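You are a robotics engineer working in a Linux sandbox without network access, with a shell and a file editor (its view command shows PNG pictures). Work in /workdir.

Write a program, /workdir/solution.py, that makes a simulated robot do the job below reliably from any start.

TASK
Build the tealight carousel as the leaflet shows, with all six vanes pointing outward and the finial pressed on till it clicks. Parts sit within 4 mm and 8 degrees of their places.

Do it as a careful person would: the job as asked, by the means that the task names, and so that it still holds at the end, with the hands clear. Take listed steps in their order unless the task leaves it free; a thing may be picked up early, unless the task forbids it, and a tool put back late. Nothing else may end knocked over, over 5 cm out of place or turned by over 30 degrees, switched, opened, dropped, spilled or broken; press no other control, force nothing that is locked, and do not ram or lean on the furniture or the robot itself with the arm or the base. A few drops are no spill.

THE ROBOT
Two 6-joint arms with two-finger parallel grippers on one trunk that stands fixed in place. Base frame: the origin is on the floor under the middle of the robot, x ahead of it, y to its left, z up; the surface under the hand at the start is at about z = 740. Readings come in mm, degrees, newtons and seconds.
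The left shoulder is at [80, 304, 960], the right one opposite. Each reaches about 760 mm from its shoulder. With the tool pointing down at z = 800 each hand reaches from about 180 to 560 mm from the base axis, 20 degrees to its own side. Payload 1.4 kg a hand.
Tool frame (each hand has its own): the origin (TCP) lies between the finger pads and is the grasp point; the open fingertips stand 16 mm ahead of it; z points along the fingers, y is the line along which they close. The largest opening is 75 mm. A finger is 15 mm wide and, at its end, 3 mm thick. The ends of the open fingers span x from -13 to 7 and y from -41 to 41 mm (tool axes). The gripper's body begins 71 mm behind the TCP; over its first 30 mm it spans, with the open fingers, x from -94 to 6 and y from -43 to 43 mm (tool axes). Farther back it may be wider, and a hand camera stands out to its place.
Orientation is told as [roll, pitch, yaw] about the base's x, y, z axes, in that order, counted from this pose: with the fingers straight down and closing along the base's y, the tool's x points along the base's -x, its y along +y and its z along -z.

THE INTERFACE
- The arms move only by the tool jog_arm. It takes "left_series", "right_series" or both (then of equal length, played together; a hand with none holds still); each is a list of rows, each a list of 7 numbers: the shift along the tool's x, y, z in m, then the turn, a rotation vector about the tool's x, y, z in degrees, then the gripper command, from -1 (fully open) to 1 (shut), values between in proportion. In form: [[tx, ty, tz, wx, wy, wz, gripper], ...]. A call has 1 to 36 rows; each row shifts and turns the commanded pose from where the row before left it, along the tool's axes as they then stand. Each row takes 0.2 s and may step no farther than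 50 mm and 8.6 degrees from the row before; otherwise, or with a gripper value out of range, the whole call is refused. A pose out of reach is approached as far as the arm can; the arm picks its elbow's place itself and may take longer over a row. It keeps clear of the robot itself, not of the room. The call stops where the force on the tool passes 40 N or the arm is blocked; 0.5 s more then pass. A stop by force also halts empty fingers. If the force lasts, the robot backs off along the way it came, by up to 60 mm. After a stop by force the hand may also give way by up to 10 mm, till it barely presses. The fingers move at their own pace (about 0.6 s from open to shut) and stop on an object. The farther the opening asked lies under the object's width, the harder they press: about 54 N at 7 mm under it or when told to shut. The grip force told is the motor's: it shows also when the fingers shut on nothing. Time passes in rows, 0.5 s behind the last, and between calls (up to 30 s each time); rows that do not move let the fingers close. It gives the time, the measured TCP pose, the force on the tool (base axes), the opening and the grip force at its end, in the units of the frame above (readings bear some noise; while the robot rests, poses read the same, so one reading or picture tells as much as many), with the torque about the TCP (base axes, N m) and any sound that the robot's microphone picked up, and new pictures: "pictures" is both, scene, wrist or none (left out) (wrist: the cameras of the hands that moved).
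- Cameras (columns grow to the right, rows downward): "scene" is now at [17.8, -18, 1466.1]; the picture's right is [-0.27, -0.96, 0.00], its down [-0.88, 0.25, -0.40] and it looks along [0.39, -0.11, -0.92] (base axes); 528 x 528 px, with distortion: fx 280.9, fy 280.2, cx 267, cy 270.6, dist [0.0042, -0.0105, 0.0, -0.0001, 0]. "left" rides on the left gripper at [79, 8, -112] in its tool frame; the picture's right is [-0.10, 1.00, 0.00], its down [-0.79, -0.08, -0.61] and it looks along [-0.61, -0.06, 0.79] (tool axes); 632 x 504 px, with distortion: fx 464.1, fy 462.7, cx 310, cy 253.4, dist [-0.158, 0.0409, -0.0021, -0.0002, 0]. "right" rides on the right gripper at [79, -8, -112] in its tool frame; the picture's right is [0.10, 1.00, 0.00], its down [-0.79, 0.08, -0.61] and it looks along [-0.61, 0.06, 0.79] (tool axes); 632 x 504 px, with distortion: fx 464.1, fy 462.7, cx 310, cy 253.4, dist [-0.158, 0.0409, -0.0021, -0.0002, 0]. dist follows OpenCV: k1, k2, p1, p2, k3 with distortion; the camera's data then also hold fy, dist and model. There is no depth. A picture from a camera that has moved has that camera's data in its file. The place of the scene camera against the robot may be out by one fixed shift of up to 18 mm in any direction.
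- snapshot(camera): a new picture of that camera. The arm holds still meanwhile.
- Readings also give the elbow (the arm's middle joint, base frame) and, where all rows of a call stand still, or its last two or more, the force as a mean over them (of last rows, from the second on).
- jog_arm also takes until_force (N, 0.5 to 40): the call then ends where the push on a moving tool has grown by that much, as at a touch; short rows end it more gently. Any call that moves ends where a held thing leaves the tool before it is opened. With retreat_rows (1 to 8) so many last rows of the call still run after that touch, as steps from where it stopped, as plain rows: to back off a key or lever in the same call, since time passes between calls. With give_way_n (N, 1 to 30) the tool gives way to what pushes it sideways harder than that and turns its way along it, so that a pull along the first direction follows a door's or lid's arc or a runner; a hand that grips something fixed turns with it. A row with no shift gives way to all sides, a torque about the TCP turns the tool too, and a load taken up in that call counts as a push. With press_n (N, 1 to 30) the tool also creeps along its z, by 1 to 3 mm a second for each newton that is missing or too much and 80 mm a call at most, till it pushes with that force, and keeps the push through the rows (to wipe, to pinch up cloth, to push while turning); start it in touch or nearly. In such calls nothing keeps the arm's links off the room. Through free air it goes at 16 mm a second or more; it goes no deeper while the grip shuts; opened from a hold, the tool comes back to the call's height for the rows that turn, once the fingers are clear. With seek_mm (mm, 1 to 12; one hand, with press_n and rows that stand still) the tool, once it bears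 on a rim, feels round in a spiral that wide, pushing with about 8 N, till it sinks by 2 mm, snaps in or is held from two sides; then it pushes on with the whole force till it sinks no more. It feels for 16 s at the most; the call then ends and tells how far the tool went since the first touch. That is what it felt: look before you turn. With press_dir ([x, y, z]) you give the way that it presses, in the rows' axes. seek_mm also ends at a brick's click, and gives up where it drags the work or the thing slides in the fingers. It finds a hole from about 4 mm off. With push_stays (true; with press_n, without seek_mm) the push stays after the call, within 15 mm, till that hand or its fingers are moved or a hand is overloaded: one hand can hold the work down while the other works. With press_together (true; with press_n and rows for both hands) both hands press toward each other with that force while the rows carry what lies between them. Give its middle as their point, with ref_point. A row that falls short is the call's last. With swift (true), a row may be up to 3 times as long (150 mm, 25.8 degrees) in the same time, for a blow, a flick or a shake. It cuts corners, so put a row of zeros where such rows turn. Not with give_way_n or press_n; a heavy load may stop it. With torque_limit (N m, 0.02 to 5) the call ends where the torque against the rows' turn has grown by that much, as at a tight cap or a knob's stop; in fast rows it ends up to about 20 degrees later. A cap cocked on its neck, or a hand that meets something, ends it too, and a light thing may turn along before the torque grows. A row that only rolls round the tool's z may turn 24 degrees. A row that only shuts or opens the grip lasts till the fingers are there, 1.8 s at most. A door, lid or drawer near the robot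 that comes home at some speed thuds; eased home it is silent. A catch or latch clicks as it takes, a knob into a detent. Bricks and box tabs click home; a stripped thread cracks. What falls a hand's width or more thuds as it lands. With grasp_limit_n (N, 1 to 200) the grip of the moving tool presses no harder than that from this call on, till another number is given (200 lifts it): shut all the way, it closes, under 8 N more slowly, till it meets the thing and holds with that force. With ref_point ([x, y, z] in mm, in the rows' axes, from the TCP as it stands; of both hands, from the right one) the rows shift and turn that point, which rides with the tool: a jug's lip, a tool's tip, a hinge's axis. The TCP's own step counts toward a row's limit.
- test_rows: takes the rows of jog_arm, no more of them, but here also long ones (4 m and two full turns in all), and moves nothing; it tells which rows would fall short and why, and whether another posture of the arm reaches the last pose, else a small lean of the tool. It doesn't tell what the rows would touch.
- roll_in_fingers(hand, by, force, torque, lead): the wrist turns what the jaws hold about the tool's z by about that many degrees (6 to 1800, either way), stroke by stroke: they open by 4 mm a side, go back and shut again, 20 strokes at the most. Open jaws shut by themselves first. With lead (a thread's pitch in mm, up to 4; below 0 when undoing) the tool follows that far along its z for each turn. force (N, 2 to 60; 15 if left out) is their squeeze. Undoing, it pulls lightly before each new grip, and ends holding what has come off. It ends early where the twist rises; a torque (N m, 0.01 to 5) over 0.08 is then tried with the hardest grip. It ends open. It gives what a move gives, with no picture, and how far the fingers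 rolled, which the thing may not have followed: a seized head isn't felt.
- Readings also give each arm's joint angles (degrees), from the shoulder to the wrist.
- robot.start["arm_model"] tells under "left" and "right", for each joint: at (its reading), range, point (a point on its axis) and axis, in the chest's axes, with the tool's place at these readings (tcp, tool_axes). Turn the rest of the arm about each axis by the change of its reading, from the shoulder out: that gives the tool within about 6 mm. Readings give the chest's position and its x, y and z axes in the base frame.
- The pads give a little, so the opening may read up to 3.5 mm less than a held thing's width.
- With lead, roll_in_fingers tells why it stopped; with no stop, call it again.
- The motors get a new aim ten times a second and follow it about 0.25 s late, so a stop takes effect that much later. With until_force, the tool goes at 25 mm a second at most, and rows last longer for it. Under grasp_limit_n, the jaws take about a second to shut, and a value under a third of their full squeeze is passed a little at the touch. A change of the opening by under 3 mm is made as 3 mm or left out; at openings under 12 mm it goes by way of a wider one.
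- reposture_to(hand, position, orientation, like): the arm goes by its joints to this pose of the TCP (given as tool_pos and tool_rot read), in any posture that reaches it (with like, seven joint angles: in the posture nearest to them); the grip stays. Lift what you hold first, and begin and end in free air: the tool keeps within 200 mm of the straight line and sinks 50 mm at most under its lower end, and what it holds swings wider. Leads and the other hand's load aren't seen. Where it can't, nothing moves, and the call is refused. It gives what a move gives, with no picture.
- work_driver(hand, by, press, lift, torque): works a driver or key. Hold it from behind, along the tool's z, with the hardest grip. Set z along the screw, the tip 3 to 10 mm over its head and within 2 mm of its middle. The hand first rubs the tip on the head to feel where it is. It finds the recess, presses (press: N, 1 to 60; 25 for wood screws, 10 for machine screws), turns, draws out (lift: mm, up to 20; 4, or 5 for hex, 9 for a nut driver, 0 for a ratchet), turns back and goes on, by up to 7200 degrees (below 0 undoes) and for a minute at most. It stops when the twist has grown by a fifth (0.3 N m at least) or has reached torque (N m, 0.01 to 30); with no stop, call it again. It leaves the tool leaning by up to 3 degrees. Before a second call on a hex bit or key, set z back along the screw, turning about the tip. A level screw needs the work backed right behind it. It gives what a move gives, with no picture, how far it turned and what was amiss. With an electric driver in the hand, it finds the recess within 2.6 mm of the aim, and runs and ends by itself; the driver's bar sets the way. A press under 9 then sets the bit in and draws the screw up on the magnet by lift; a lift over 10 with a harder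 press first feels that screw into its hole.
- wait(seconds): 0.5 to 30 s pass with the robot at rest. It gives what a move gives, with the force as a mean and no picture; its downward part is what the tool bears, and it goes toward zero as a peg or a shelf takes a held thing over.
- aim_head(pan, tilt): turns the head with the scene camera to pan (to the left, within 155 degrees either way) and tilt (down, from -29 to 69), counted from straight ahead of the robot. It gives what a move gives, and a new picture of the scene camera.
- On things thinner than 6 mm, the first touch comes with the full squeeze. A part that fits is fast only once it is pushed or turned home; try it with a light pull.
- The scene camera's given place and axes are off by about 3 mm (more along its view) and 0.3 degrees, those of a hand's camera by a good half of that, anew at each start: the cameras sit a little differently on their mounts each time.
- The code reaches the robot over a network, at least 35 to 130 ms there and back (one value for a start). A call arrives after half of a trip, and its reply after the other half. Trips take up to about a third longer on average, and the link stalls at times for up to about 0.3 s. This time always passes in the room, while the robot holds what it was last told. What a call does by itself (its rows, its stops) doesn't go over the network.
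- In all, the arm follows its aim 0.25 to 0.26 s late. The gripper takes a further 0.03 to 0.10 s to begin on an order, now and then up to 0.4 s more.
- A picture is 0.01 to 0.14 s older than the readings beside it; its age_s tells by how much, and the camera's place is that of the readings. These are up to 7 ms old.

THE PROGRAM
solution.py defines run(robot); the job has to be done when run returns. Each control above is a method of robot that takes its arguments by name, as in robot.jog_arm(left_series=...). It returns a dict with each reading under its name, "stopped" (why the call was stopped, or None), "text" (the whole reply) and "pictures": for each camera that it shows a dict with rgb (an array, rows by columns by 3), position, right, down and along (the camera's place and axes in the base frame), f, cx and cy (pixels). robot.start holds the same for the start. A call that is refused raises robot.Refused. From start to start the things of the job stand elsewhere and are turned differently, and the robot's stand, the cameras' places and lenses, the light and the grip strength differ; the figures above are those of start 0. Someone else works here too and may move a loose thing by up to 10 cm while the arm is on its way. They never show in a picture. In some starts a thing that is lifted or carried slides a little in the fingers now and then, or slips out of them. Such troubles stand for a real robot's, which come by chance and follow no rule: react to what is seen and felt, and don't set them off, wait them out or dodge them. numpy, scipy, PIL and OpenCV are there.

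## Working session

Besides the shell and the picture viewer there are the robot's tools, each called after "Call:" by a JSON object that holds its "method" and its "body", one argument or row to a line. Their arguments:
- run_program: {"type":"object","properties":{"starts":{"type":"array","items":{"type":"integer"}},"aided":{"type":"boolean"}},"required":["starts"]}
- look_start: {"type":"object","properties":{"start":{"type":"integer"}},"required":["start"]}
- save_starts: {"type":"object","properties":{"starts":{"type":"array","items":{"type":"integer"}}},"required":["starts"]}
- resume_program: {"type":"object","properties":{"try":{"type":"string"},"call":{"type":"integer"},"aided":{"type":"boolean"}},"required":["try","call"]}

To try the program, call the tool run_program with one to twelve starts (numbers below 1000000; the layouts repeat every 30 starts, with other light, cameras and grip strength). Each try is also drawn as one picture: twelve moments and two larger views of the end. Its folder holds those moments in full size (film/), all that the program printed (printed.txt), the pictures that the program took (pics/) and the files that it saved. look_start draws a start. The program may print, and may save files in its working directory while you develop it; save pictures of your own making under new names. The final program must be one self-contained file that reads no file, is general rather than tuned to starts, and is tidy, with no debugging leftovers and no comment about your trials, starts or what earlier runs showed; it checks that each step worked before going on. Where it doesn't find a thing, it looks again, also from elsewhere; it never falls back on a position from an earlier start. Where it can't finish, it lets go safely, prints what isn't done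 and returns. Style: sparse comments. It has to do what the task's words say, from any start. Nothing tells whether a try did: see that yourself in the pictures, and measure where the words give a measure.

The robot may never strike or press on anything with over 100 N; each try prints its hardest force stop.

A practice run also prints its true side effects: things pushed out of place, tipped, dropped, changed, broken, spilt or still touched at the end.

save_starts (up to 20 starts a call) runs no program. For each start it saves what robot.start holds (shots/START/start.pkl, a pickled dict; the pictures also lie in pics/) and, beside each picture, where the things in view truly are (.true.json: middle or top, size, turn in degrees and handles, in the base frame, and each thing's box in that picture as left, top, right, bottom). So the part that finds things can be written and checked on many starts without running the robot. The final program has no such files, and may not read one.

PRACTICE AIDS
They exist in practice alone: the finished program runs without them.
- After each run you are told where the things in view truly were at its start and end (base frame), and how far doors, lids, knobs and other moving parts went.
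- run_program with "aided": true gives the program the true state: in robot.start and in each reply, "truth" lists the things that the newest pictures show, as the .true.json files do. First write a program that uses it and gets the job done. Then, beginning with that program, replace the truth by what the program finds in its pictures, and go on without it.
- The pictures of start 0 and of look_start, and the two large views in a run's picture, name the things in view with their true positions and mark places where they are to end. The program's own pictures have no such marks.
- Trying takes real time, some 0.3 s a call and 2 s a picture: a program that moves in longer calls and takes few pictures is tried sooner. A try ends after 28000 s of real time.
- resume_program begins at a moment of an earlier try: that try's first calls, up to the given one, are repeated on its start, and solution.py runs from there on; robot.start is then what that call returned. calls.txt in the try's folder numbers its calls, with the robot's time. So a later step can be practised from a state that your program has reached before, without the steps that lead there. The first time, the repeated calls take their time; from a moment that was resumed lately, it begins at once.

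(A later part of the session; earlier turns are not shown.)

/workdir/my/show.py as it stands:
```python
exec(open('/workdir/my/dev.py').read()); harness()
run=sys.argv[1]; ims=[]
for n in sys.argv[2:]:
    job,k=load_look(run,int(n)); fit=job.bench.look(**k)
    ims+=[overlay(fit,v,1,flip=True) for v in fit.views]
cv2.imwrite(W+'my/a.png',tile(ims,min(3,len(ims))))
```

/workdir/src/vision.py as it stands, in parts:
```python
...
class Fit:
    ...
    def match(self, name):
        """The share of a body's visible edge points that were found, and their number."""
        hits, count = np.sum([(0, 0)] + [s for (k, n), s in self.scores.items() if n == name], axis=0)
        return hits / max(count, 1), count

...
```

View /workdir/my/a.png

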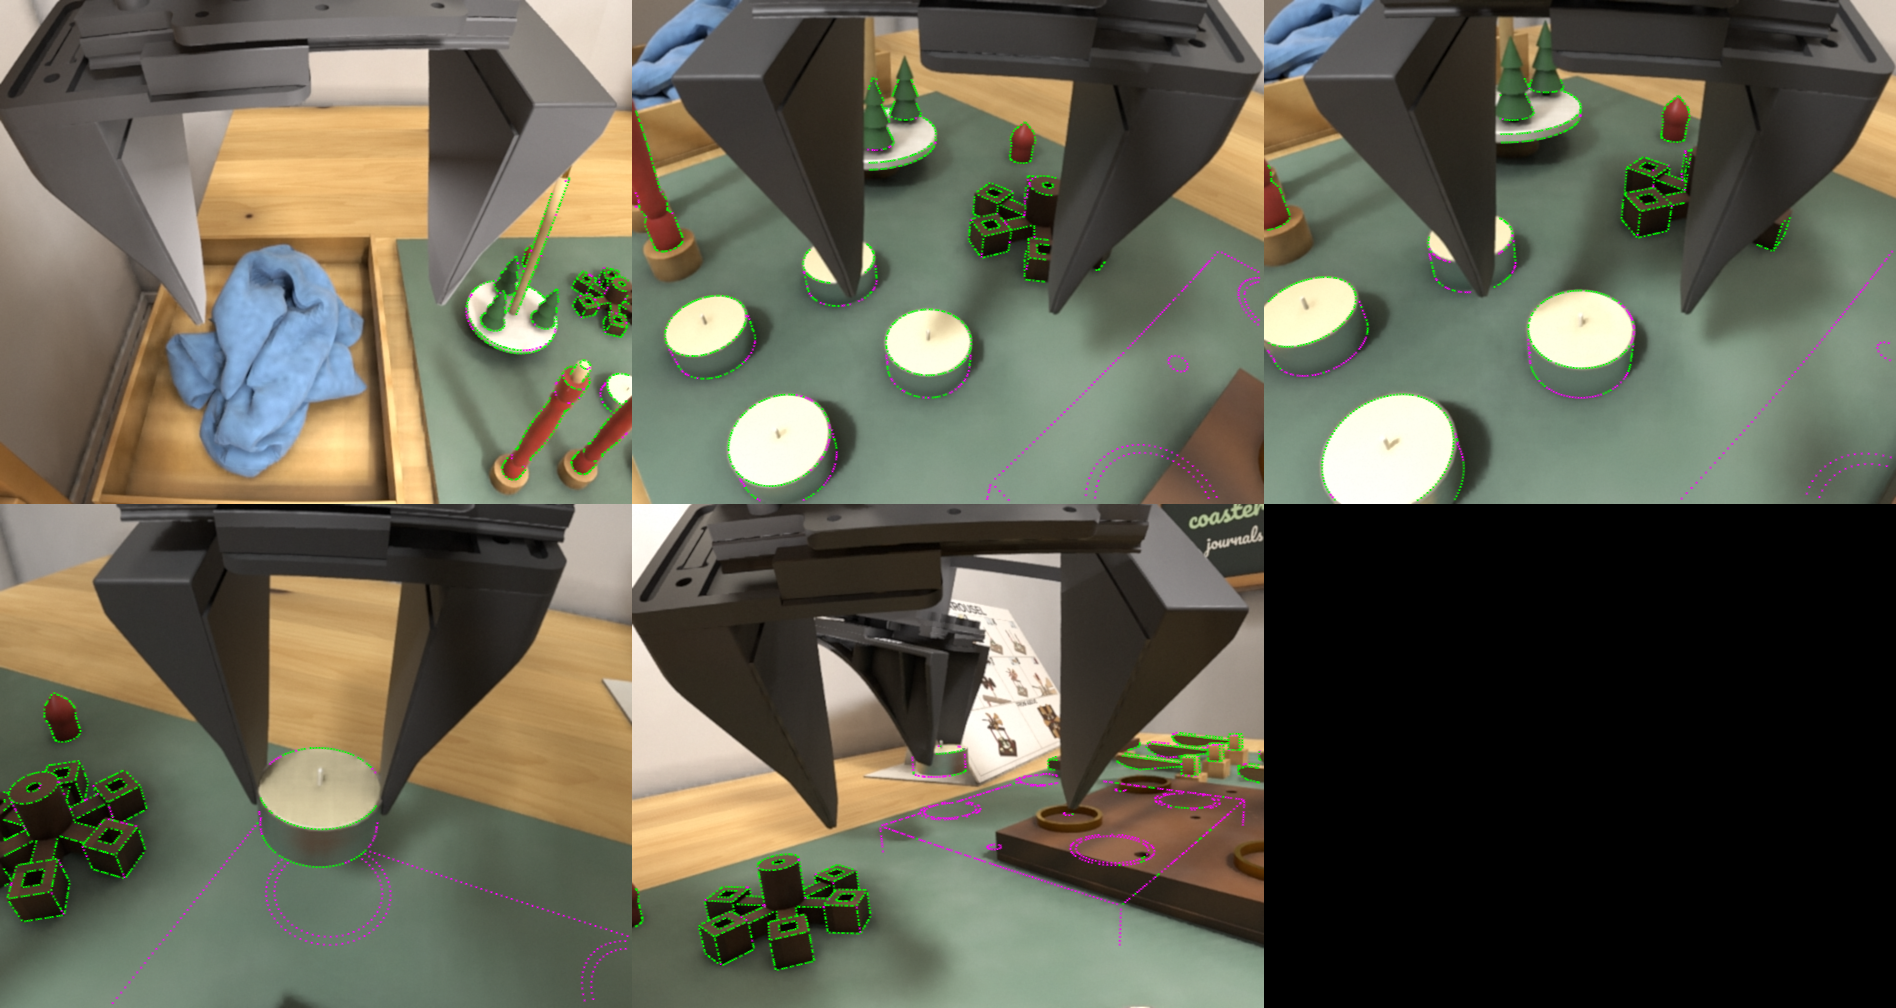

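```bash
cd /workdir; grep -o -H "base0:[0-9./]*" runs/043_*/out.txt runs/042_*/out.txt runs/030_*/out.txt | grep -v 043_start23 | awk -F'[:/]' '{print $(NF-1), $NF, $2}' | sort -n | head -20; cat my/sim_plan.py; grep -n "def match" -A16 src/vision.py; grep -n "def firmness" -A12 src/vision.py
```

```text
0.12 78 042_start11
0.36 96 030_start28
0.43 35 042_start9
0.46 50 043_start83
0.52 31 043_start94
0.53 47 030_start28
0.57 147 030_start28
0.59 56 043_start72
exec(open('/workdir/my/dev.py').read()); harness()
class R: pass
for s in [int(a) for a in sys.argv[1:]] or range(30):
    r=R(); r.start=pickle.load(open(W+f'shots/{s}/start.pkl','rb')); job=Job(r); b=job.bench
    truth_map(job,[t for f in glob.glob(W+f'shots/{s}/pics/*.true.json') for t in json.load(open(f))['things']])
    base=b.all(BASE)[0]; tt=b.all(TURNTABLE)[0]; hub=b.all(HUB)[0]; out=[]; t0=time.time()
    x,y,_=base.pose[:3,3]-job.arms[1].chain.foot; sw=math.degrees(math.atan2(y,x))
    steps=[(p,Seat(TEALIGHT,base,shift(*at,SLAB),[6.2])) for p,at in zip(b.all(TEALIGHT),RINGS)]+[(tt,Seat(TURNTABLE,base,shift(0,0,8),[14],(0,120,240)))]
    steps+=[(p,Seat(POST,base,shift(0,y,8),[14])) for p,y in zip(b.all(POST),(-80,80))]+[(b.all(BEAM)[0],Seat(BEAM,base,shift(0,0,162),[84],(0,180))),(hub,Seat(HUB,tt,shift(0,0,193),[45],sw+HANDY-heading(base.pose)+np.arange(0,360,60)))]
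    steps+=[(v,Seat(VANE,hub,shift(36,0,16),[15.6],(0,),swing=sw+HANDY-60)) for v in b.all(VANE)]+[(b.all(FINIAL)[0],Seat(FINIAL,hub,shift(0,0,36),[12],swing=sw+HANDY+float(os.environ.get("SW",0))))]
    for p,seat in steps:
        if p.kind is VANE:
            hub.local=inv(tt.pose)@base.pose@shift(0,0,201)@spin(sw+HANDY-heading(base.pose))
        t1=time.time(); c=job.choose_grasp(p,seat)
        if p.kind in (BEAM,) and c: el=f'(sw{np.degrees(np.arcsin(c[2][2,1])):.0f} d{np.linalg.norm(c[2][:3,3]-[0,round(c[2][1,3]/10)*10,6]):.0f} y{c[2][1,3]:.0f} m{c[1].chain.margin(c[1].joints_for(job.placings(seat,c[2][None])[1,:,0])).max():.0f} {time.time()-t1:.1f}s)'
        out.append(p.kind.name[:1]+(':--' if c is None else f'{c[1].side[0]}{tilt(c[2]@pose(DOWN)):.0f}'+(el if p.kind is BEAM else '')))
        if p.holder: b.parts.append(Part(p.kind.holder,p.pose)); p.holder=None
        p.attach(seat.parent,seat.local@(spin(0) if p.kind is not VANE else shift(-72,0,0)@spin(180)))
    print(s,base.pose[:2,3].round().astype(int),*out,flush=True)
383:    def match(self, name):
384-        """The share of a body's visible edge points that were found, and their number."""
385-        hits, count = np.sum([(0, 0)] + [s for (k, n), s in self.scores.items() if n == name], axis=0)
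386-        return hits / max(count, 1), count
387-
388-    def merit(self, name=None):
389-        return sum(hits - 0.3 * count for (_, n), (hits, count) in self.scores.items() if name in (None, n))
390-
391-    def firmness(self, name):
392-        """The share of found edge points among those that pin a body down, in its worst direction."""
393-        hits, every = np.sum([np.array([np.eye(3)] * 2)] + [g for (k, n), g in self.grounds.items() if n == name], axis=0)
394-        return np.linalg.eigvals(np.linalg.solve(every, hits)).real.min()
395-
396-
397-def adjoint(T):
398-    R, (x, y, z) = T[:3, :3], T[:3, 3]
399-    return np.block([[R, np.array([[0, -z, y], [z, 0, -x], [-y, x, 0]]) @ R], [np.zeros((3, 3)), R]])
391:    def firmness(self, name):
392-        """The share of found edge points among those that pin a body down, in its worst direction."""
393-        hits, every = np.sum([np.array([np.eye(3)] * 2)] + [g for (k, n), g in self.grounds.items() if n == name], axis=0)
394-        return np.linalg.eigvals(np.linalg.solve(every, hits)).real.min()
395-
396-
397-def adjoint(T):
398-    R, (x, y, z) = T[:3, :3], T[:3, 3]
399-    return np.block([[R, np.array([[0, -z, y], [z, 0, -x], [-y, x, 0]]) @ R], [np.zeros((3, 3)), R]])
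```

```bash
cd /workdir; grep -n "TROUBLE\|found\|reject" runs/043_start69/out.txt | tail -22 | cut -c1-200; grep -n "TROUBLE\|found\|reject" runs/043_start79/out.txt | tail -12 | cut -c1-200; cat runs/043_start69/printed.txt
```

```text
5:      found post [400. 187.] [ 1.   70.    1.    0.86  0.76]
6:      reject post [393. 116.] [ 1.   55.    1.    0.86  0.55]
7:      reject post [420. 226.] [ 0.82 11.    0.82  0.    0.  ]
8:      reject post [388. 161.] [1. 9. 1. 0. 0.]
9:      found tealight [384. -25.] [ 0.85 68.    0.76  0.93  1.  ]
10:      found tealight [458. -27.] [ 0.94 66.    0.87  0.91  1.  ]
11:      found tealight [388.  49.] [ 0.98 55.    0.95  0.91  0.92]
12:      found tealight [460.  43.] [ 0.94 36.    0.83  0.9   0.73]
13:      found vane [ 495. -377.] [  0.87 107.     0.83   0.79   1.  ]
14:      found vane [ 369. -361.] [ 0.74 72.    0.66  0.84  1.  ]
17:      found vane [ 358. -536.] [  0.96 136.     0.94   0.87   1.  ]
18:      found vane [ 485. -541.] [  1.   107.     1.     0.86   1.  ]
19:      found vane [ 363. -454.] [  0.89 137.     0.85   0.78   1.  ]
20:      found vane [ 493. -460.] [ 0.89 79.    0.86  0.74  0.81]
23:      found beam [ 638. -471.] [  0.89 167.     0.87   0.82   0.87]
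28:      found turntable [547. 137.] [  0.91 351.     0.79   0.57   0.87]
29:      found post [392. 119.] [  0.94 126.     0.94   0.78   0.99]
30:      found finial [648.  75.] [ 1.   28.    1.    0.79  1.  ]
97: TROUBLE the hand doesn't get to the tealight [92 t=254]
104: TROUBLE the hand doesn't get to the tealight [101 t=275]
303:      found vane [ 615. -416.] [  0.64 114.     0.41   0.58   0.64]
341:      found vane [ 380. -452.] [  1.   122.     1.     0.85   0.97]
17:      found vane [ 328. -390.] [  0.95 112.     0.93   0.9    1.  ]
18:      found vane [ 327. -310.] [  0.87 119.     0.81   0.9    1.  ]
19:      found vane [ 454. -391.] [ 0.84 94.    0.78  0.87  0.9 ]
26:      found hub [529. 145.] [  0.96 421.     0.94   0.68   1.  ]
29:      found post [335. 324.] [  0.86 108.     0.74   0.78   1.  ]
30:      reject finial [590. 225.] [ 1.   15.    1.    0.82  0.51]
33:      found finial [592. 226.] [ 1.   24.    1.    0.84  1.  ]
464:      found vane [ 330. -307.] [  0.84 218.     0.79   0.89   0.77]
645: TROUBLE the finial is not where it was [794 t=1891]
647:      found finial [568. 294.] [ 1.   25.    1.    0.93  1.  ]
722: TROUBLE the finial doesn't go in [879 t=2351]
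794: TROUBLE the finial doesn't go in [952 t=2745]
TROUBLE 92 the hand doesn't get to the tealight
TROUBLE 101 the hand doesn't get to the tealight
VERIFY 675 [ 0.71 -0.34 -0.  ] -0.4567685664322596 -1.2781100509568262 [] [] beam [ 517. -187.] -89.0 hub [ 517. -187.] -29.0 turn [ 517. -186.] -91.0
undone [] 676 t 1645 real 2274 cpu 342
```

```bash
cd /workdir; sed -n 296,345p runs/043_start69/out.txt | cut -c1-200; sed -n 88,112p runs/043_start69/out.txt | cut -c1-200
```

```text
    sunk off [-0.36 -0.62  0.31] tilt [0.03 0.35] yaw -142.3 
  look 348 r 1084/1123 d=1.7mm,0.2° l 1687/1876 d=0.3mm,0.1° 1.0s
 END off [-0.36 -0.19  0.24] tilt [-0.06 -0.01] yaw -142.4 (np.float64(0.9372019077901431), np.int64(1258)) beam [ 517. -186.] -89.0 hub [ 518. -187.] -81.0 turn [ 517. -187.] -89.0 [348 t=821]
STEP vanes 348 cpu 147
 GRASP vane right 40.0 0.69 [348 t=821]
  look 351 r 952/1080 d=1.9mm,0.4° 0.8s
  look 353 r 884/1089 d=1.3mm,0.3° vane11:0.05/44 0.4s
      found vane [ 615. -416.] [  0.64 114.     0.41   0.58   0.64]
      reach [1.63 0.31 2.49]
      reach [-1.19  0.89 -0.69]
      reach [ 0.82 -0.59 -0.2 ]
  look 357 r 835/1053 d=0.7mm,0.3° vane21:0.25/115 0.4s
    opening 12.2 [-0.5   0.43 -0.15] 
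  look 360 r 920/1096 d=0.5mm,0.2° held 0.81/108 [ 0.3  0.   0.4 -0.3  0.2 -0.1] vane21:0.01/87 0.5s
  look 365 r 495/528 d=3.4mm,0.5° l 1832/2100 d=0.4mm,0.1° held 0.82/231 [-0.2 -0.  -0.1 -0.1  0.3 -0. ] vane21:0.16/73 4.4s
    hover off [-5.95  0.62 42.09] tilt [-0.73 -0.05] yaw -0.4 2 
      reach [0.7  1.14 0.48]
      reach [-0.06  0.92 -2.63]
      reach [-1.   -1.19  1.07]
  look 370 r 705/749 d=1.0mm,0.1° l 1847/2093 d=0.3mm,0.1° held 0.86/196 [-0.1 -0.   0.1 -0.2  0.  -0. ] vane21:0.20/66 0.7s
    poised 15.6 off [ 1.34 -0.95 20.15] tilt [-0.06  0.05] yaw -0.3 [ 0.   0.  15.6] 
    tap [-0.42 -0.26 -4.3 ] [3.2 1.1 2. ] 
  look 373 r 798/845 d=0.7mm,0.2° l 1811/2067 d=0.2mm,0.1° held 0.84/172 [-0.  -0.   0.1 -0.1 -0.1  0. ] vane21:0.18/67 1.2s
    seen 15.6 off [ 0.53 -0.13 11.78] tilt [0.43 0.13] yaw -1.2 [ 0.   0.  15.6] 
    sink [ 0.55 -0.68  2.8 ] [0.8 0.5 0.7] 
    sink [ 1.07  0.41 -0.56] [4.1 0.3 0.5] 
  look 377 r 901/954 d=0.7mm,0.1° l 1782/2053 d=0.1mm,0.1° held 0.94/121 [-0.1 -0.  -0.2 -0.2  0.1  0.2] vane21:0.07/60 1.0s
    sunk off [ 0.07 -0.03 -0.4 ] tilt [-1.93  0.42] yaw 0.0 
 STEER [-0.88 -0.32  0.  ] -61.04 off [ 0.07 -0.03 -0.4 ] tilt [-1.93  0.42] yaw 0.0 beam [ 517. -186.] -89.0 hub [ 518. -186.] -80.0 turn [ 518. -186.] -89.0 
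  look 381 r 831/909 d=0.4mm,0.3° l 1797/2053 d=0.1mm,0.1° held 0.77/111 [ 0.2 -0.   0.1 -0.1 -0.2 -0.1] vane21:0.10/61 1.1s
 STEER [0.93 0.28 0.  ] -2.72 off [-0.16 -0.32  3.12] tilt [-1.49 -0.04] yaw -2.3 beam [ 517. -186.] -89.0 hub [ 516. -187.] -138.0 turn [ 517. -187.] -90.0 
  look 384 r 848/935 d=0.2mm,0.1° l 1800/2042 d=0.3mm,0.1° held 0.81/103 [ 0.1 -0.   0.1 -0.1 -0.1 -0. ] vane21:0.12/57 1.1s
 STEER [0.88 0.02 0.  ] -0.46 off [-0.16 -0.35  3.8 ] tilt [-1.23 -0.54] yaw -2.7 beam [ 517. -186.] -89.0 hub [ 516. -187.] -141.0 turn [ 517. -187.] -90.0 
  look 387 r 844/931 d=0.1mm,0.1° l 1798/2052 d=0.1mm,0.0° held 0.81/104 [-0.  0.  0. -0.  0. -0.] vane21:0.12/60 1.0s
 STEER [0.64 0.08 0.  ] -0.36 off [-0.18 -0.37  3.86] tilt [-1.25 -0.77] yaw -2.8 beam [ 517. -186.] -89.0 hub [ 516. -187.] -141.0 turn [ 517. -187.] -90.0 
  look 390 r 845/947 d=0.2mm,0.1° l 1796/2056 d=0.2mm,0.0° held 0.82/108 [-0. -0. -0.  0.  0.  0.] vane21:0.12/59 1.1s
  look 394 r 868/962 d=0.7mm,0.0° l 1877/2150 d=0.1mm,0.0° vane21:0.02/64 1.2s
 END off [ 0.03 -0.21 -0.06] tilt [2.45 0.43] yaw 0.5 (np.float64(0.7713004484304933), np.int64(223)) beam [ 517. -186.] -89.0 hub [ 517. -187.] -141.0 turn [ 517. -187.] -90.0 [394 t=933]
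 GRASP vane right 40.0 0.55 [394 t=933]
  look 397 r 677/951 d=3.0mm,0.3° vane21:0.04/163 0.5s
  look 399 r 716/887 d=1.0mm,0.2° vane22:0.34/99 0.3s
      reach [ 3.13 -0.34  1.54]
      reach [-1.17  0.76 -1.34]
      reach [-1.26  0.16 -0.25]
  look 403 r 651/801 d=1.8mm,0.2° vane9:0.50/26 vane22:0.15/67 0.3s
      found vane [ 380. -452.] [  1.   122.     1.     0.85   0.97]
      reach [2.09 0.04 2.69]
      reach [ 0.28 -0.66 -0.91]
  look 406 r 697/886 d=0.3mm,0.1° vane10:0.56/207 0.1s
    opening 11.8 [-0.32 -0.19  0.92] 
  look 83 r 807/842 d=1.3mm,0.1° l 1281/1408 d=0.1mm,0.0° 0.5s
 END off [1.12 0.5  0.26] tilt [0.23 0.32] yaw 150.0 (np.float64(0.9215686274509803), np.int64(153)) beam [ 644. -445.] -89.0 hub [565.   9.] -79.0 turn [533. 144.] -89.0 [83 t=230]
STEP tealight 83 cpu 66
 GRASP tealight right 10.0 42.63 [83 t=230]
  look 87 r 919/996 d=0.9mm,0.5° 0.5s
  look 89 r 721/800 d=0.3mm,0.1° 0.9s
      reach [-3.48  0.83 -1.01]
      reach [-2.1  -3.55 -4.51]
  look 92 r 476/560 d=0.4mm,0.2° tealight5:0.53/96 0.6s
 TROUBLE the hand doesn't get to the tealight [92 t=254]
 GRASP tealight right 10.0 22.82 [93 t=258]
  look 96 r 1062/1148 d=0.7mm,0.2° 0.9s
  look 98 r 1082/1193 d=1.4mm,0.4° 0.8s
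      reach [-0.34 -1.67 -2.8 ]
      reach [-2.66 -1.09 -5.  ]
  look 101 r 878/980 d=0.2mm,0.1° 0.3s
 TROUBLE the hand doesn't get to the tealight [101 t=275]
 GRASP tealight right 10.0 66.84 [102 t=278]
  look 105 r 921/992 d=1.9mm,0.6° 1.0s
  look 107 r 806/880 d=0.4mm,0.2° 0.6s
      reach [-2.09 -2.21 -5.71]
      reach [1.59 2.44 3.06]
      reach [0.07 0.04 0.48]
  look 111 r 542/599 d=0.2mm,0.2° 0.2s
    opening 36.5 [ 0.24 -0.61 -0.62] 
```

```bash
cd /workdir; sed -n 648,730p runs/043_start79/out.txt | cut -c1-220
```

```text
 GRASP finial left 45.0 -0.0 [799 t=1906]
  look 802 l 210/211 d=2.9mm,0.3° 0.2s
  look 804 l 232/240 d=0.8mm,0.2° 0.2s
      reach [1.55 0.16 0.81]
      reach [0.07 0.76 0.4 ]
  look 807 l 247/270 d=1.2mm,0.0° 0.2s
    opening 19.2 [ 0.84 -2.53 -0.04] 
  look 810 l 45/45 d=0.3mm,0.0° held 0.86/65 [ 0.4 -0.1  0.3  0.1  0.  -0.2] 0.1s
  look 815 l 858/1019 d=3.9mm,0.8° r 1778/2135 d=3.6mm,0.6° held 0.67/79 [-0.  0. -0. -0.  0.  0.] 4.9s
    hover off [-1.18  4.58 37.99] tilt [-1.17  0.29] yaw -60.3 2 
      reach [1.74 0.42 1.67]
      reach [1.07 0.35 0.53]
  look 819 l 1245/1427 d=0.5mm,0.2° r 1792/2112 d=0.2mm,0.1° held 0.71/80 [-0. -0. -0.  0.  0.  0.] 17.2s
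    poised 10.9 off [-1.16  0.94 16.23] tilt [ 0.23 -0.14] yaw -60.1 [ 0.   0.  10.9] 
    tap [-0.44 -1.91 -0.05] [ 3.2 -2.9  2.4] 
  look 822 l 1247/1449 d=0.5mm,0.2° r 1779/2093 d=0.3mm,0.0° held 0.68/79 [-0. -0. -0.  0.  0.  0.] 18.0s
    seen 10.9 off [ 0.18 -1.49 10.8 ] tilt [-0.1  0.3] yaw -60.0 [ 0.   0.  10.9] 
      reach [ 0.81  0.81 -0.39]
  look 825 l 1171/1371 d=0.5mm,0.1° r 1772/2101 d=0.2mm,0.1° held 0.82/76 [-0. -0. -0.  0.  0.  0.] 18.5s
    poised 10.9 off [-1.24 -0.69 17.18] tilt [0.03 0.25] yaw -60.0 [ 0.   0.  10.9] 
    tap [ 0.92 -1.55 -0.38] [ 2.3 -1.4  1.5] 
  look 828 l 1263/1456 d=0.6mm,0.1° r 1780/2087 d=0.1mm,0.0° held 0.67/79 [-0. -0. -0.  0.  0.  0.] 18.0s
    seen 10.9 off [-0.63 -0.74 10.8 ] tilt [-0.61  0.84] yaw -60.2 [ 0.   0.  10.9] 
      reach [ 0.01  0.59 -2.01]
      reach [ 0.18  0.89 -0.3 ]
  look 832 l 1170/1358 d=0.1mm,0.2° r 1752/2097 d=0.2mm,0.1° held 0.78/79 [-4.9 -0.  -5.   0.   0.   0. ] 17.5s
    poised 10.9 off [ 0.68 -1.92 10.1 ] tilt [ 0.19 -0.27] yaw -60.2 [ 0.   0.  10.9] 
    tap [-0.78  0.25 -3.96] [ 3.6 -3.8  0.9] 
  look 835 l 1235/1419 d=0.5mm,0.1° r 1765/2096 d=0.2mm,0.0° held 0.84/79 [ 4.8  0.   5.1  0.8  0.2 -1. ] 18.1s
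    seen 10.9 off [ 0.53  0.44 13.89] tilt [-1.32 -0.64] yaw -60.0 [ 0.   0.  10.9] 
      reach [0.24 0.12 2.11]
      reach [ 0.07 -0.6   1.2 ]
      reach [ 0.22 -0.92 -0.91]
  look 840 l 1148/1352 d=0.5mm,0.1° r 1780/2123 d=0.3mm,0.0° held 0.80/80 [-0. -0. -0.  0.  0.  0.] 18.0s
    poised 10.9 off [ 0.68  1.18 17.91] tilt [0.06 0.14] yaw -60.0 [ 0.   0.  10.9] 
    tap [ 1.51 -1.85 -0.24] [-1.2  1.  -2.2] 
  look 843 l 1262/1452 d=0.2mm,0.0° r 1790/2112 d=0.1mm,0.1° held 0.76/80 [-0. -0. -0.  0.  0.  0.] 18.6s
    seen 10.9 off [ 1.71 -1.32 10.84] tilt [-0.4   0.71] yaw -60.0 [ 0.   0.  10.9] 
      reach [-1.13  0.27 -0.57]
  look 846 l 1155/1358 d=0.2mm,0.1° r 1776/2095 d=0.0mm,0.0° held 0.81/80 [-0. -0. -0.  0.  0.  0.] 17.7s
    poised 10.9 off [ 0.8  -0.79 17.25] tilt [-0.2  -0.02] yaw -60.1 [ 0.   0.  10.9] 
    tap [ 0.94 -1.4  -0.38] [-0.1  0.2 -0.2] 
  look 849 l 1224/1435 d=0.4mm,0.1° r 1780/2094 d=0.1mm,0.1° held 0.81/81 [-0.  -0.  -0.   0.1 -0.  -0.1] 1.8s
    seen 10.9 off [ 0.15 -1.34 10.84] tilt [-0.34  0.78] yaw -59.8 [ 0.   0.  10.9] 
      reach [-0.05 -0.16  1.14]
  look 852 l 1199/1408 d=0.6mm,0.1° r 1784/2105 d=0.1mm,0.0° held 0.80/79 [-0. -0. -0.  0.  0.  0.] 17.5s
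    poised 10.9 off [ 0.93  0.28 15.6 ] tilt [ 0.25 -0.06] yaw -59.8 [ 0.   0.  10.9] 
    tap [ 1.75 -1.1  -0.25] [ 2.4 -1.8  1.2] 
  look 855 l 1282/1459 d=0.8mm,0.1° r 1751/2080 d=0.2mm,0.0° held 0.79/78 [-0. -0. -0.  0.  0. -0.] 5.3s
    seen 10.9 off [ 1.17 -1.9  10.81] tilt [-0.44  0.52] yaw -60.1 [ 0.   0.  10.9] 
      reach [ 0.   -0.13 -1.04]
  look 858 l 1182/1362 d=0.1mm,0.1° r 1753/2090 d=0.1mm,0.1° held 0.79/80 [-0. -0. -0.  0.  0.  0.] 19.0s
    poised 10.9 off [ 0.1   0.36 17.81] tilt [-0.16 -0.25] yaw -59.9 [ 0.   0.  10.9] 
    tap [ 0.65 -1.33 -0.12] [ 2.6 -1.6  2.3] 
  look 861 l 1217/1442 d=0.5mm,0.1° r 1754/2075 d=0.1mm,0.0° held 0.78/80 [-0. -0. -0.  0.  0.  0.] 18.7s
    seen 10.9 off [ 0.37  0.91 10.76] tilt [-0.4   0.82] yaw -60.2 [ 0.   0.  10.9] 
      reach [ 0.76 -0.23  0.62]
  look 864 l 1192/1377 d=0.5mm,0.1° r 1778/2110 d=0.2mm,0.0° held 0.72/83 [-0. -0. -0.  0.  0.  0.] 17.8s
    poised 10.9 off [-0.37 -1.15 16.15] tilt [ 0.15 -0.29] yaw -60.2 [ 0.   0.  10.9] 
    tap [ 1.13 -0.71 -0.47] [-0.4 -0.4  0.2] 
  look 867 l 1219/1423 d=0.8mm,0.1° r 1755/2090 d=0.1mm,0.1° held 0.73/78 [-0. -0. -0.  0.  0.  0.] 17.0s
    seen 10.9 off [ 0.46 -1.69 10.75] tilt [-0.26  0.49] yaw -60.1 [ 0.   0.  10.9] 
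      reach [-0.5   0.07 -0.6 ]
  look 870 l 1188/1362 d=0.8mm,0.1° r 1756/2108 d=0.2mm,0.1° held 0.72/79 [-0. -0. -0.  0.  0.  0.] 18.5s
    poised 10.9 off [ 1.56  0.45 17.18] tilt [0.26 0.02] yaw -60.0 [ 0.   0.  10.9] 
    tap [ 0.68 -1.06 -0.25] [ 0.1 -1.4  0.2] 
  look 873 l 1243/1444 d=0.2mm,0.1° r 1781/2094 d=0.0mm,0.0° held 0.72/79 [-0. -0. -0.  0.  0. -0.] 1.9s
    seen 10.9 off [ 1.35 -1.02 10.81] tilt [-0.43  0.64] yaw -59.9 [ 0.   0.  10.9] 
      reach [ 0.32 -0.81 -0.55]
  look 876 l 1194/1386 d=0.3mm,0.0° r 1756/2110 d=0.1mm,0.0° held 0.75/79 [-0.  -0.   0.  -0.   0.1  0. ] 5.0s
    poised 10.9 off [ 0.14  1.15 17.44] tilt [0.08 0.21] yaw -59.9 [ 0.   0.  10.9] 
    tap [ 1.16 -2.8  -0.11] [ 1.4 -2.9  2.6] 
  look 879 l 1233/1451 d=0.3mm,0.1° r 1751/2099 d=0.1mm,0.0° held 0.70/79 [-0.   0.  -0.   0.  -0.1 -0. ] 5.4s
    seen 10.9 off [-1.03 -0.63 10.71] tilt [-0.76  1.26] yaw -60.0 [ 0.   0.  10.9] 
 TROUBLE the finial doesn't go in [879 t=2351]
  look 883 l 716/853 d=0.7mm,0.3° r 1788/2135 d=0.1mm,0.1° held 0.75/81 [ 0.  0.  0.  0. -0. -0.] vane8:0.58/102 3.8s
    hover off [ 2.46 -6.19 45.92] tilt [-0.43  0.65] yaw -60.4 2 
      reach [ 1.05 -1.11  0.39]
      reach [ 0.41 -0.84 -0.23]
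  look 887 l 1212/1394 d=0.3mm,0.2° r 1779/2112 d=0.1mm,0.0° held 0.71/80 [-0. -0. -0.  0.  0.  0.] 19.0s
    poised 10.9 off [-0.27  1.1  17.13] tilt [ 0.07 -0.27] yaw -59.9 [ 0.   0.  10.9] 
    tap [ 1.15 -0.79 -0.11] [0.7 0.4 0.1] 
  look 890 l 1266/1452 d=0.4mm,0.1° r 1776/2097 d=0.1mm,0.0° held 0.76/78 [-0. -0. -0.  0.  0.  0.] 20.0s
```

```bash
cd /workdir; python3 my/show.py 043_start69 351 353 357; cat > my/taps.py <<'E'
import re,glob,numpy as np,collections
pairs=collections.defaultdict(list); stats=collections.defaultdict(list)
for f in glob.glob('/workdir/runs/04[3]_*/out.txt')+glob.glob('/workdir/runs/030_*/out.txt')+glob.glob('/workdir/runs/029_*/out.txt'):
    kind=None; hist=[]
    for l in open(f):
        m=re.match(r' GRASP (\w+)',l)
        if m: kind=m[1]
        if 'hover' in l: hist=[]
        m=re.match(r'\s+seen ([\d.]+) off \[(.*?)\].*yaw \S+ \[(.*?)\]',l)
        if m:
            g=float(m[1]); o=np.array(m[2].split(),float); mid=np.array(m[3].split(),float); fail=o[2]>g-1.6
            stats[kind,g].append(fail)
            if hist and hist[-1][0]==g and fail and abs(o[2]-g)<1: pairs[kind,g].append((hist[-1][1],o[:2]-mid[:2],np.mean([h[1] for h in hist if h[0]==g],0)))
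            if fail and abs(o[2]-g)<1: hist.append((g,o[:2]-mid[:2]))
for k,v in stats.items():
    p=np.array(pairs[k])
    print(k,len(v),'fail %.2f'%np.mean(v),len(p), *(['rms %.2f'%np.sqrt((p[:,1]**2).sum(1).mean()),'regress last %.2f'%((p[:,0]*p[:,1]).sum()/(p[:,0]**2).sum()),'mean %.2f'%((p[:,2]*p[:,1]).sum()/(p[:,2]**2).sum())] if len(p)>3 else []))
E
python3 my/taps.py
```

```text
('tealight', 6.2) 158 fail 0.16 1
('turntable', 14.0) 50 fail 0.34 8 rms 2.82 regress last 0.78 mean 0.82
('post', 14.0) 98 fail 0.33 10 rms 2.98 regress last 0.46 mean 0.77
('beam', 84.0) 46 fail 0.17 2
('beam', 38.5) 228 fail 0.86 158 rms 4.41 regress last 0.84 mean 0.94
('beam', 14.0) 44 fail 0.30 6 rms 3.67 regress last 0.92 mean 0.89
('hub', 45.5) 33 fail 0.06 0
('vane', 15.6) 258 fail 0.25 31 rms 1.41 regress last 0.71 mean 1.04
('finial', 10.9) 110 fail 0.75 64 rms 1.27 regress last 0.00 mean 0.48
```

View /workdir/my/a.png

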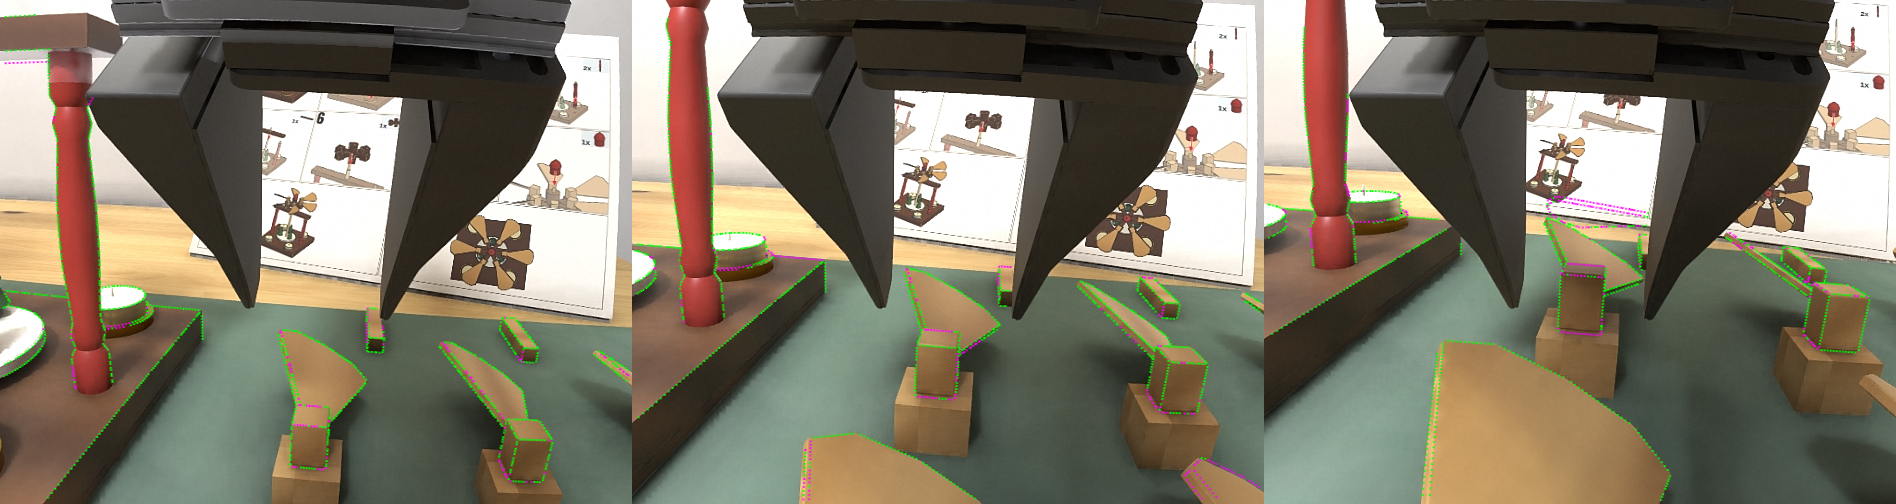

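```bash
cd /workdir; awk '/^STEP beam/{on=1} /^STEP hub/{on=0} on' runs/043_start65/out.txt | grep -v "  look" | cut -c1-170 | head -90
```

```text
STEP beam 235 cpu 136
 GRASP beam right 22.27 -92.1 [235 t=616]
      reach [ 1.9  -0.01 -2.88]
      reach [-2.55  0.45 -2.94]
      reach [ 0.17  0.8  -2.8 ]
      reach [ 0.06  1.01 -2.68]
      reach [ 0.02  0.43 -2.49]
      reach [ 0.32 -1.01 -2.35]
      reach [ 0.03  0.3  -2.35]
      reach [-0.54 -0.07 -2.15]
      reach [-0.35  1.02 -2.26]
      reach [-0.98  0.02 -2.24]
      reach [ 1.76 -0.61 -1.93]
      reach [ 0.9  -0.6  -1.93]
    opening 27.2 [-0.9   0.04  2.37] 
    hover off [  1.81   4.15 103.47] tilt [ 1.83 -0.42] yaw -179.7 2 
      reach [-1.38 -1.56  1.73]
      reach [ 0.58 -1.03 -0.98]
      reach [ 0.36 -0.17 -0.26]
    poised 84.0 off [-0.22  0.74 90.28] tilt [0.49 0.02] yaw 179.6 [-0.68  0.53 84.  ] 
    tap [-0.78 -0.62 -3.71] [-1.7 -0.8 -1.4] 
    seen 84.0 off [-1.51  0.09 80.34] tilt [0.13 0.24] yaw 180.0 [-0.68  0.53 84.  ] 
    sink [ 0.04 -0.16 73.03] [2.1 1.3 1. ] 
    sink [ 0.4  -0.03 64.93] [ 0.8  0.9 -0.3] 
    sink [ 0.04 -0.22 57.72] [1.7 2.  0. ] 
      reach [-0.97  2.02  0.88]
      reach [-0.03 -1.08 -0.47]
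    poised 38.5 off [-0.64  0.32 45.01] tilt [0.26 0.12] yaw -179.9 [-0.53  0.44 38.5 ] 
    tap [6.5  2.75 0.2 ] [1.3 0.2 0.3] 
    seen 38.5 off [ 6.2   2.92 38.71] tilt [-1.25 -0.52] yaw -180.0 [-0.53  0.44 38.5 ] 
      reach [-0.04 -0.03  1.21]
    poised 38.5 off [-0.76  1.29 43.25] tilt [0.31 0.08] yaw -179.9 [-0.53  0.44 38.5 ] 
    tap [ 1.91  2.09 -0.08] [ 1.7 -0.1  0.5] 
    seen 38.5 off [ 1.63  1.98 38.46] tilt [-0.82 -0.34] yaw 179.9 [-0.53  0.44 38.5 ] 
      reach [-0.   -1.27 -1.26]
      reach [0.32 1.22 0.62]
      reach [-0.92 -1.02 -0.68]
    poised 38.5 off [ 0.14  1.63 45.19] tilt [-0.28  0.09] yaw -179.9 [-0.53  0.44 38.5 ] 
    tap [6.35 1.7  0.22] [ 2.7 -0.1  0.6] 
    seen 38.5 off [ 6.2   1.73 38.53] tilt [-1.21 -0.45] yaw 179.7 [-0.53  0.44 38.5 ] 
      reach [-1.    0.27 -0.31]
    poised 38.5 off [ 0.3   0.77 44.93] tilt [-0.18 -0.16] yaw 179.9 [-0.53  0.44 38.5 ] 
    tap [ 5.14  3.44 -0.35] [2.4 0.9 1. ] 
    seen 38.5 off [ 3.87  3.71 38.34] tilt [-1.21 -0.45] yaw -179.7 [-0.53  0.44 38.5 ] 
      reach [ 0.55 -1.22  0.58]
      reach [-0.22 -0.27 -0.33]
    poised 38.5 off [-0.08  0.29 44.69] tilt [-0.04  0.07] yaw -180.0 [-0.53  0.44 38.5 ] 
    tap [ 2.99  0.77 -0.08] [2.4 0.8 1.5] 
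    seen 38.5 off [ 2.92  0.88 38.42] tilt [-0.66 -0.03] yaw -179.8 [-0.53  0.44 38.5 ] 
      reach [ 0.32 -0.37 -0.14]
    poised 38.5 off [-1.07  1.03 44.6 ] tilt [-0.2  -0.04] yaw -179.8 [-0.53  0.44 38.5 ] 
    tap [ 3.44  1.04 -0.07] [1.3 1.2 1.4] 
    seen 38.5 off [ 3.3   1.93 38.46] tilt [-0.73  0.08] yaw 179.9 [-0.53  0.44 38.5 ] 
      reach [-0.86  0.41 -0.83]
    poised 38.5 off [-0.39  1.   45.21] tilt [0.12 0.18] yaw -179.9 [-0.53  0.44 38.5 ] 
    tap [ 3.2   1.52 -0.6 ] [ 1.3 -0.2  0.2] 
    seen 38.5 off [ 2.53  1.27 38.36] tilt [-0.87 -0.25] yaw 180.0 [-0.53  0.44 38.5 ] 
      reach [ 0.48 -0.14 -0.11]
    poised 38.5 off [-1.21  0.69 44.03] tilt [-0.04 -0.1 ] yaw 180.0 [-0.53  0.44 38.5 ] 
    tap [ 5.21  3.05 -0.17] [2.2 0.3 1.7] 
    seen 38.5 off [ 5.48  3.73 38.71] tilt [-1.17 -0.31] yaw -179.8 [-0.53  0.44 38.5 ] 
      reach [-0.34 -0.39 -0.23]
    poised 38.5 off [-0.28  0.91 44.64] tilt [-0.1   0.14] yaw -179.7 [-0.53  0.44 38.5 ] 
    tap [4.66 1.09 0.21] [ 1.9 -0.4  0.9] 
    seen 38.5 off [ 3.53  1.88 38.53] tilt [-0.93 -0.48] yaw 179.9 [-0.53  0.44 38.5 ] 
      reach [-0.34 -0.51 -0.23]
    poised 38.5 off [-0.31  0.58 44.9 ] tilt [-0.08 -0.14] yaw 180.0 [-0.53  0.44 38.5 ] 
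    tap [5.04 2.13 0.15] [5.  1.2 3.1] 
    seen 38.5 off [ 5.58  1.78 38.33] tilt [-1.22 -0.38] yaw 180.0 [-0.53  0.44 38.5 ] 
      reach [ 0.06  0.24 -0.04]
    poised 38.5 off [-1.14  0.65 44.74] tilt [-0.08  0.09] yaw -179.8 [-0.53  0.44 38.5 ] 
    tap [ 2.9   1.88 -0.26] [ 0.3 -0.5  0.8] 
    seen 38.5 off [ 2.59  2.61 38.5 ] tilt [-0.92 -0.31] yaw -179.9 [-0.53  0.44 38.5 ] 
      reach [ 1.3  -0.7   0.04]
      reach [-0.4  -1.58 -0.58]
      reach [0.48 0.32 0.87]
    poised 38.5 off [-1.03  0.42 43.27] tilt [-0.08  0.29] yaw -179.9 [-0.53  0.44 38.5 ] 
    tap [ 3.4   1.01 -0.48] [ 0.4 -0.3  0.5] 
    seen 38.5 off [ 2.51  0.69 38.05] tilt [-0.68 -0.22] yaw 179.8 [-0.53  0.44 38.5 ] 
      reach [-0.41 -0.45  0.81]
    poised 38.5 off [-0.23  1.58 43.9 ] tilt [ 0.07 -0.  ] yaw 180.0 [-0.53  0.44 38.5 ] 
    tap [ 0.93  0.32 -1.31] [ 1.9 -0.1  0. ] 
    seen 38.5 off [ 0.92 -0.14 37.08] tilt [-0.12  0.15] yaw 179.9 [-0.53  0.44 38.5 ] 
      reach [ 0.21 -0.09 -0.42]
    poised 38.5 off [-0.82  1.25 44.9 ] tilt [-0.28  0.18] yaw -180.0 [-0.53  0.44 38.5 ] 
    tap [6.86 1.7  0.16] [3.7 1.7 2.2] 
    seen 38.5 off [ 6.39  2.74 38.44] tilt [-1.31 -0.42] yaw 180.0 [-0.53  0.44 38.5 ] 
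      reach [ 0.35 -1.02  0.16]
    poised 38.5 off [-1.01  0.2  44.37] tilt [-0.15 -0.01] yaw -179.8 [-0.53  0.44 38.5 ] 
    tap [ 5.26  1.49 -0.03] [0.3 0.3 0.2] 
```

```bash
cd /workdir; for d in runs/043_*; do echo $d; awk '/^STEP beam/{on=1} /^STEP hub/{on=0} on' $d/out.txt | grep "seen 38.5" | sed 's/.*off//; s/tilt.*yaw [^ ]*//' | head -7 | tr '\n' ';' | tr -s ' ' | cut -c1-330; echo; done
```

```text
runs/043_start110
 [ 1.83 2.59 38.41] [-0.47 1.52 38.5 ] ; [ 5.11 3.77 38.47] [-0.47 1.52 38.5 ] ; [ 2.89 2.99 38.4 ] [-0.47 1.52 38.5 ] ; [ 3.28 2.6 38.26] [-0.47 1.52 38.5 ] ; [ 3.28 2.71 38.46] [-0.47 1.52 38.5 ] ; [ 4.55 3.4 38.75] [-0.47 1.52 38.5 ] ; [-0.61 1.57 34.75] [-0.47 1.52 38.5 ] ;

runs/043_start23

runs/043_start28
 [-6.87 -1.81 38.16] [ 0.76 -0.95 38.5 ] ; [-3.74 -2.22 38.18] [ 0.76 -0.95 38.5 ] ; [-2.77 -1.41 38.11] [ 0.76 -0.95 38.5 ] ; [-2.69 -2.15 38.2 ] [ 0.76 -0.95 38.5 ] ; [-3.45 -1.72 38.21] [ 0.76 -0.95 38.5 ] ; [ 0.35 -0.83 36.26] [ 0.76 -0.95 38.5 ] ;

runs/043_start57
 [ 2.93 1.51 37.67] [-0.41 1.1 38.5 ] ; [ 4.05 1.49 37.88] [-0.41 1.1 38.5 ] ; [ 2.85 1.95 37.74] [-0.41 1.1 38.5 ] ; [ 4.34 2.49 37.72] [-0.41 1.1 38.5 ] ; [ 7.54 1.4 37.75] [-0.41 1.1 38.5 ] ; [ 4.3 1.99 37.88] [-0.41 1.1 38.5 ] ; [ 2.32 0.68 37.59] [-0.41 1.1 38.5 ] ;

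runs/043_start65
 [ 6.2 2.92 38.71] [-0.53 0.44 38.5 ] ; [ 1.63 1.98 38.46] [-0.53 0.44 38.5 ] ; [ 6.2 1.73 38.53] [-0.53 0.44 38.5 ] ; [ 3.87 3.71 38.34] [-0.53 0.44 38.5 ] ; [ 2.92 0.88 38.42] [-0.53 0.44 38.5 ] ; [ 3.3 1.93 38.46] [-0.53 0.44 38.5 ] ; [ 2.53 1.27 38.36] [-0.53 0.44 38.5 ] ;

runs/043_start69
 [-0.39 -0.17 34.67] [-0.15 -0.29 38.5 ] ;

runs/043_start72
 [-4. -1.43 38.3 ] [-0.12 -0.25 38.5 ] ; [ 0.56 0.62 34.17] [-0.12 -0.25 38.5 ] ;

runs/043_start73
 [-2.75 -2.53 38.08] [ 0. -0.3 38.5] ; [-0.02 -0.27 35.81] [ 0. -0.3 38.5] ;

runs/043_start79
 [-3.38 -2.31 37.93] [ 0.51 -1.01 38.5 ] ; [-0.44 -2.15 37.15] [ 0.51 -1.01 38.5 ] ; [ 0.51 -0.84 36.22] [ 0.51 -1.01 38.5 ] ;

runs/043_start83
 [-0.76 -0.83 35.86] [ 0.09 -0.12 38.5 ] ;

runs/043_start88
 [-4.29 -1.48 38.16] [ 0.34 -0.28 38.5 ] ; [-2.14 -1.18 38.09] [ 0.34 -0.28 38.5 ] ; [ 0.4 -0.08 35.15] [ 0.34 -0.28 38.5 ] ;

runs/043_start94
 [ 0.18 0.49 34.57] [ 0.66 1.49 38.5 ] ;
```

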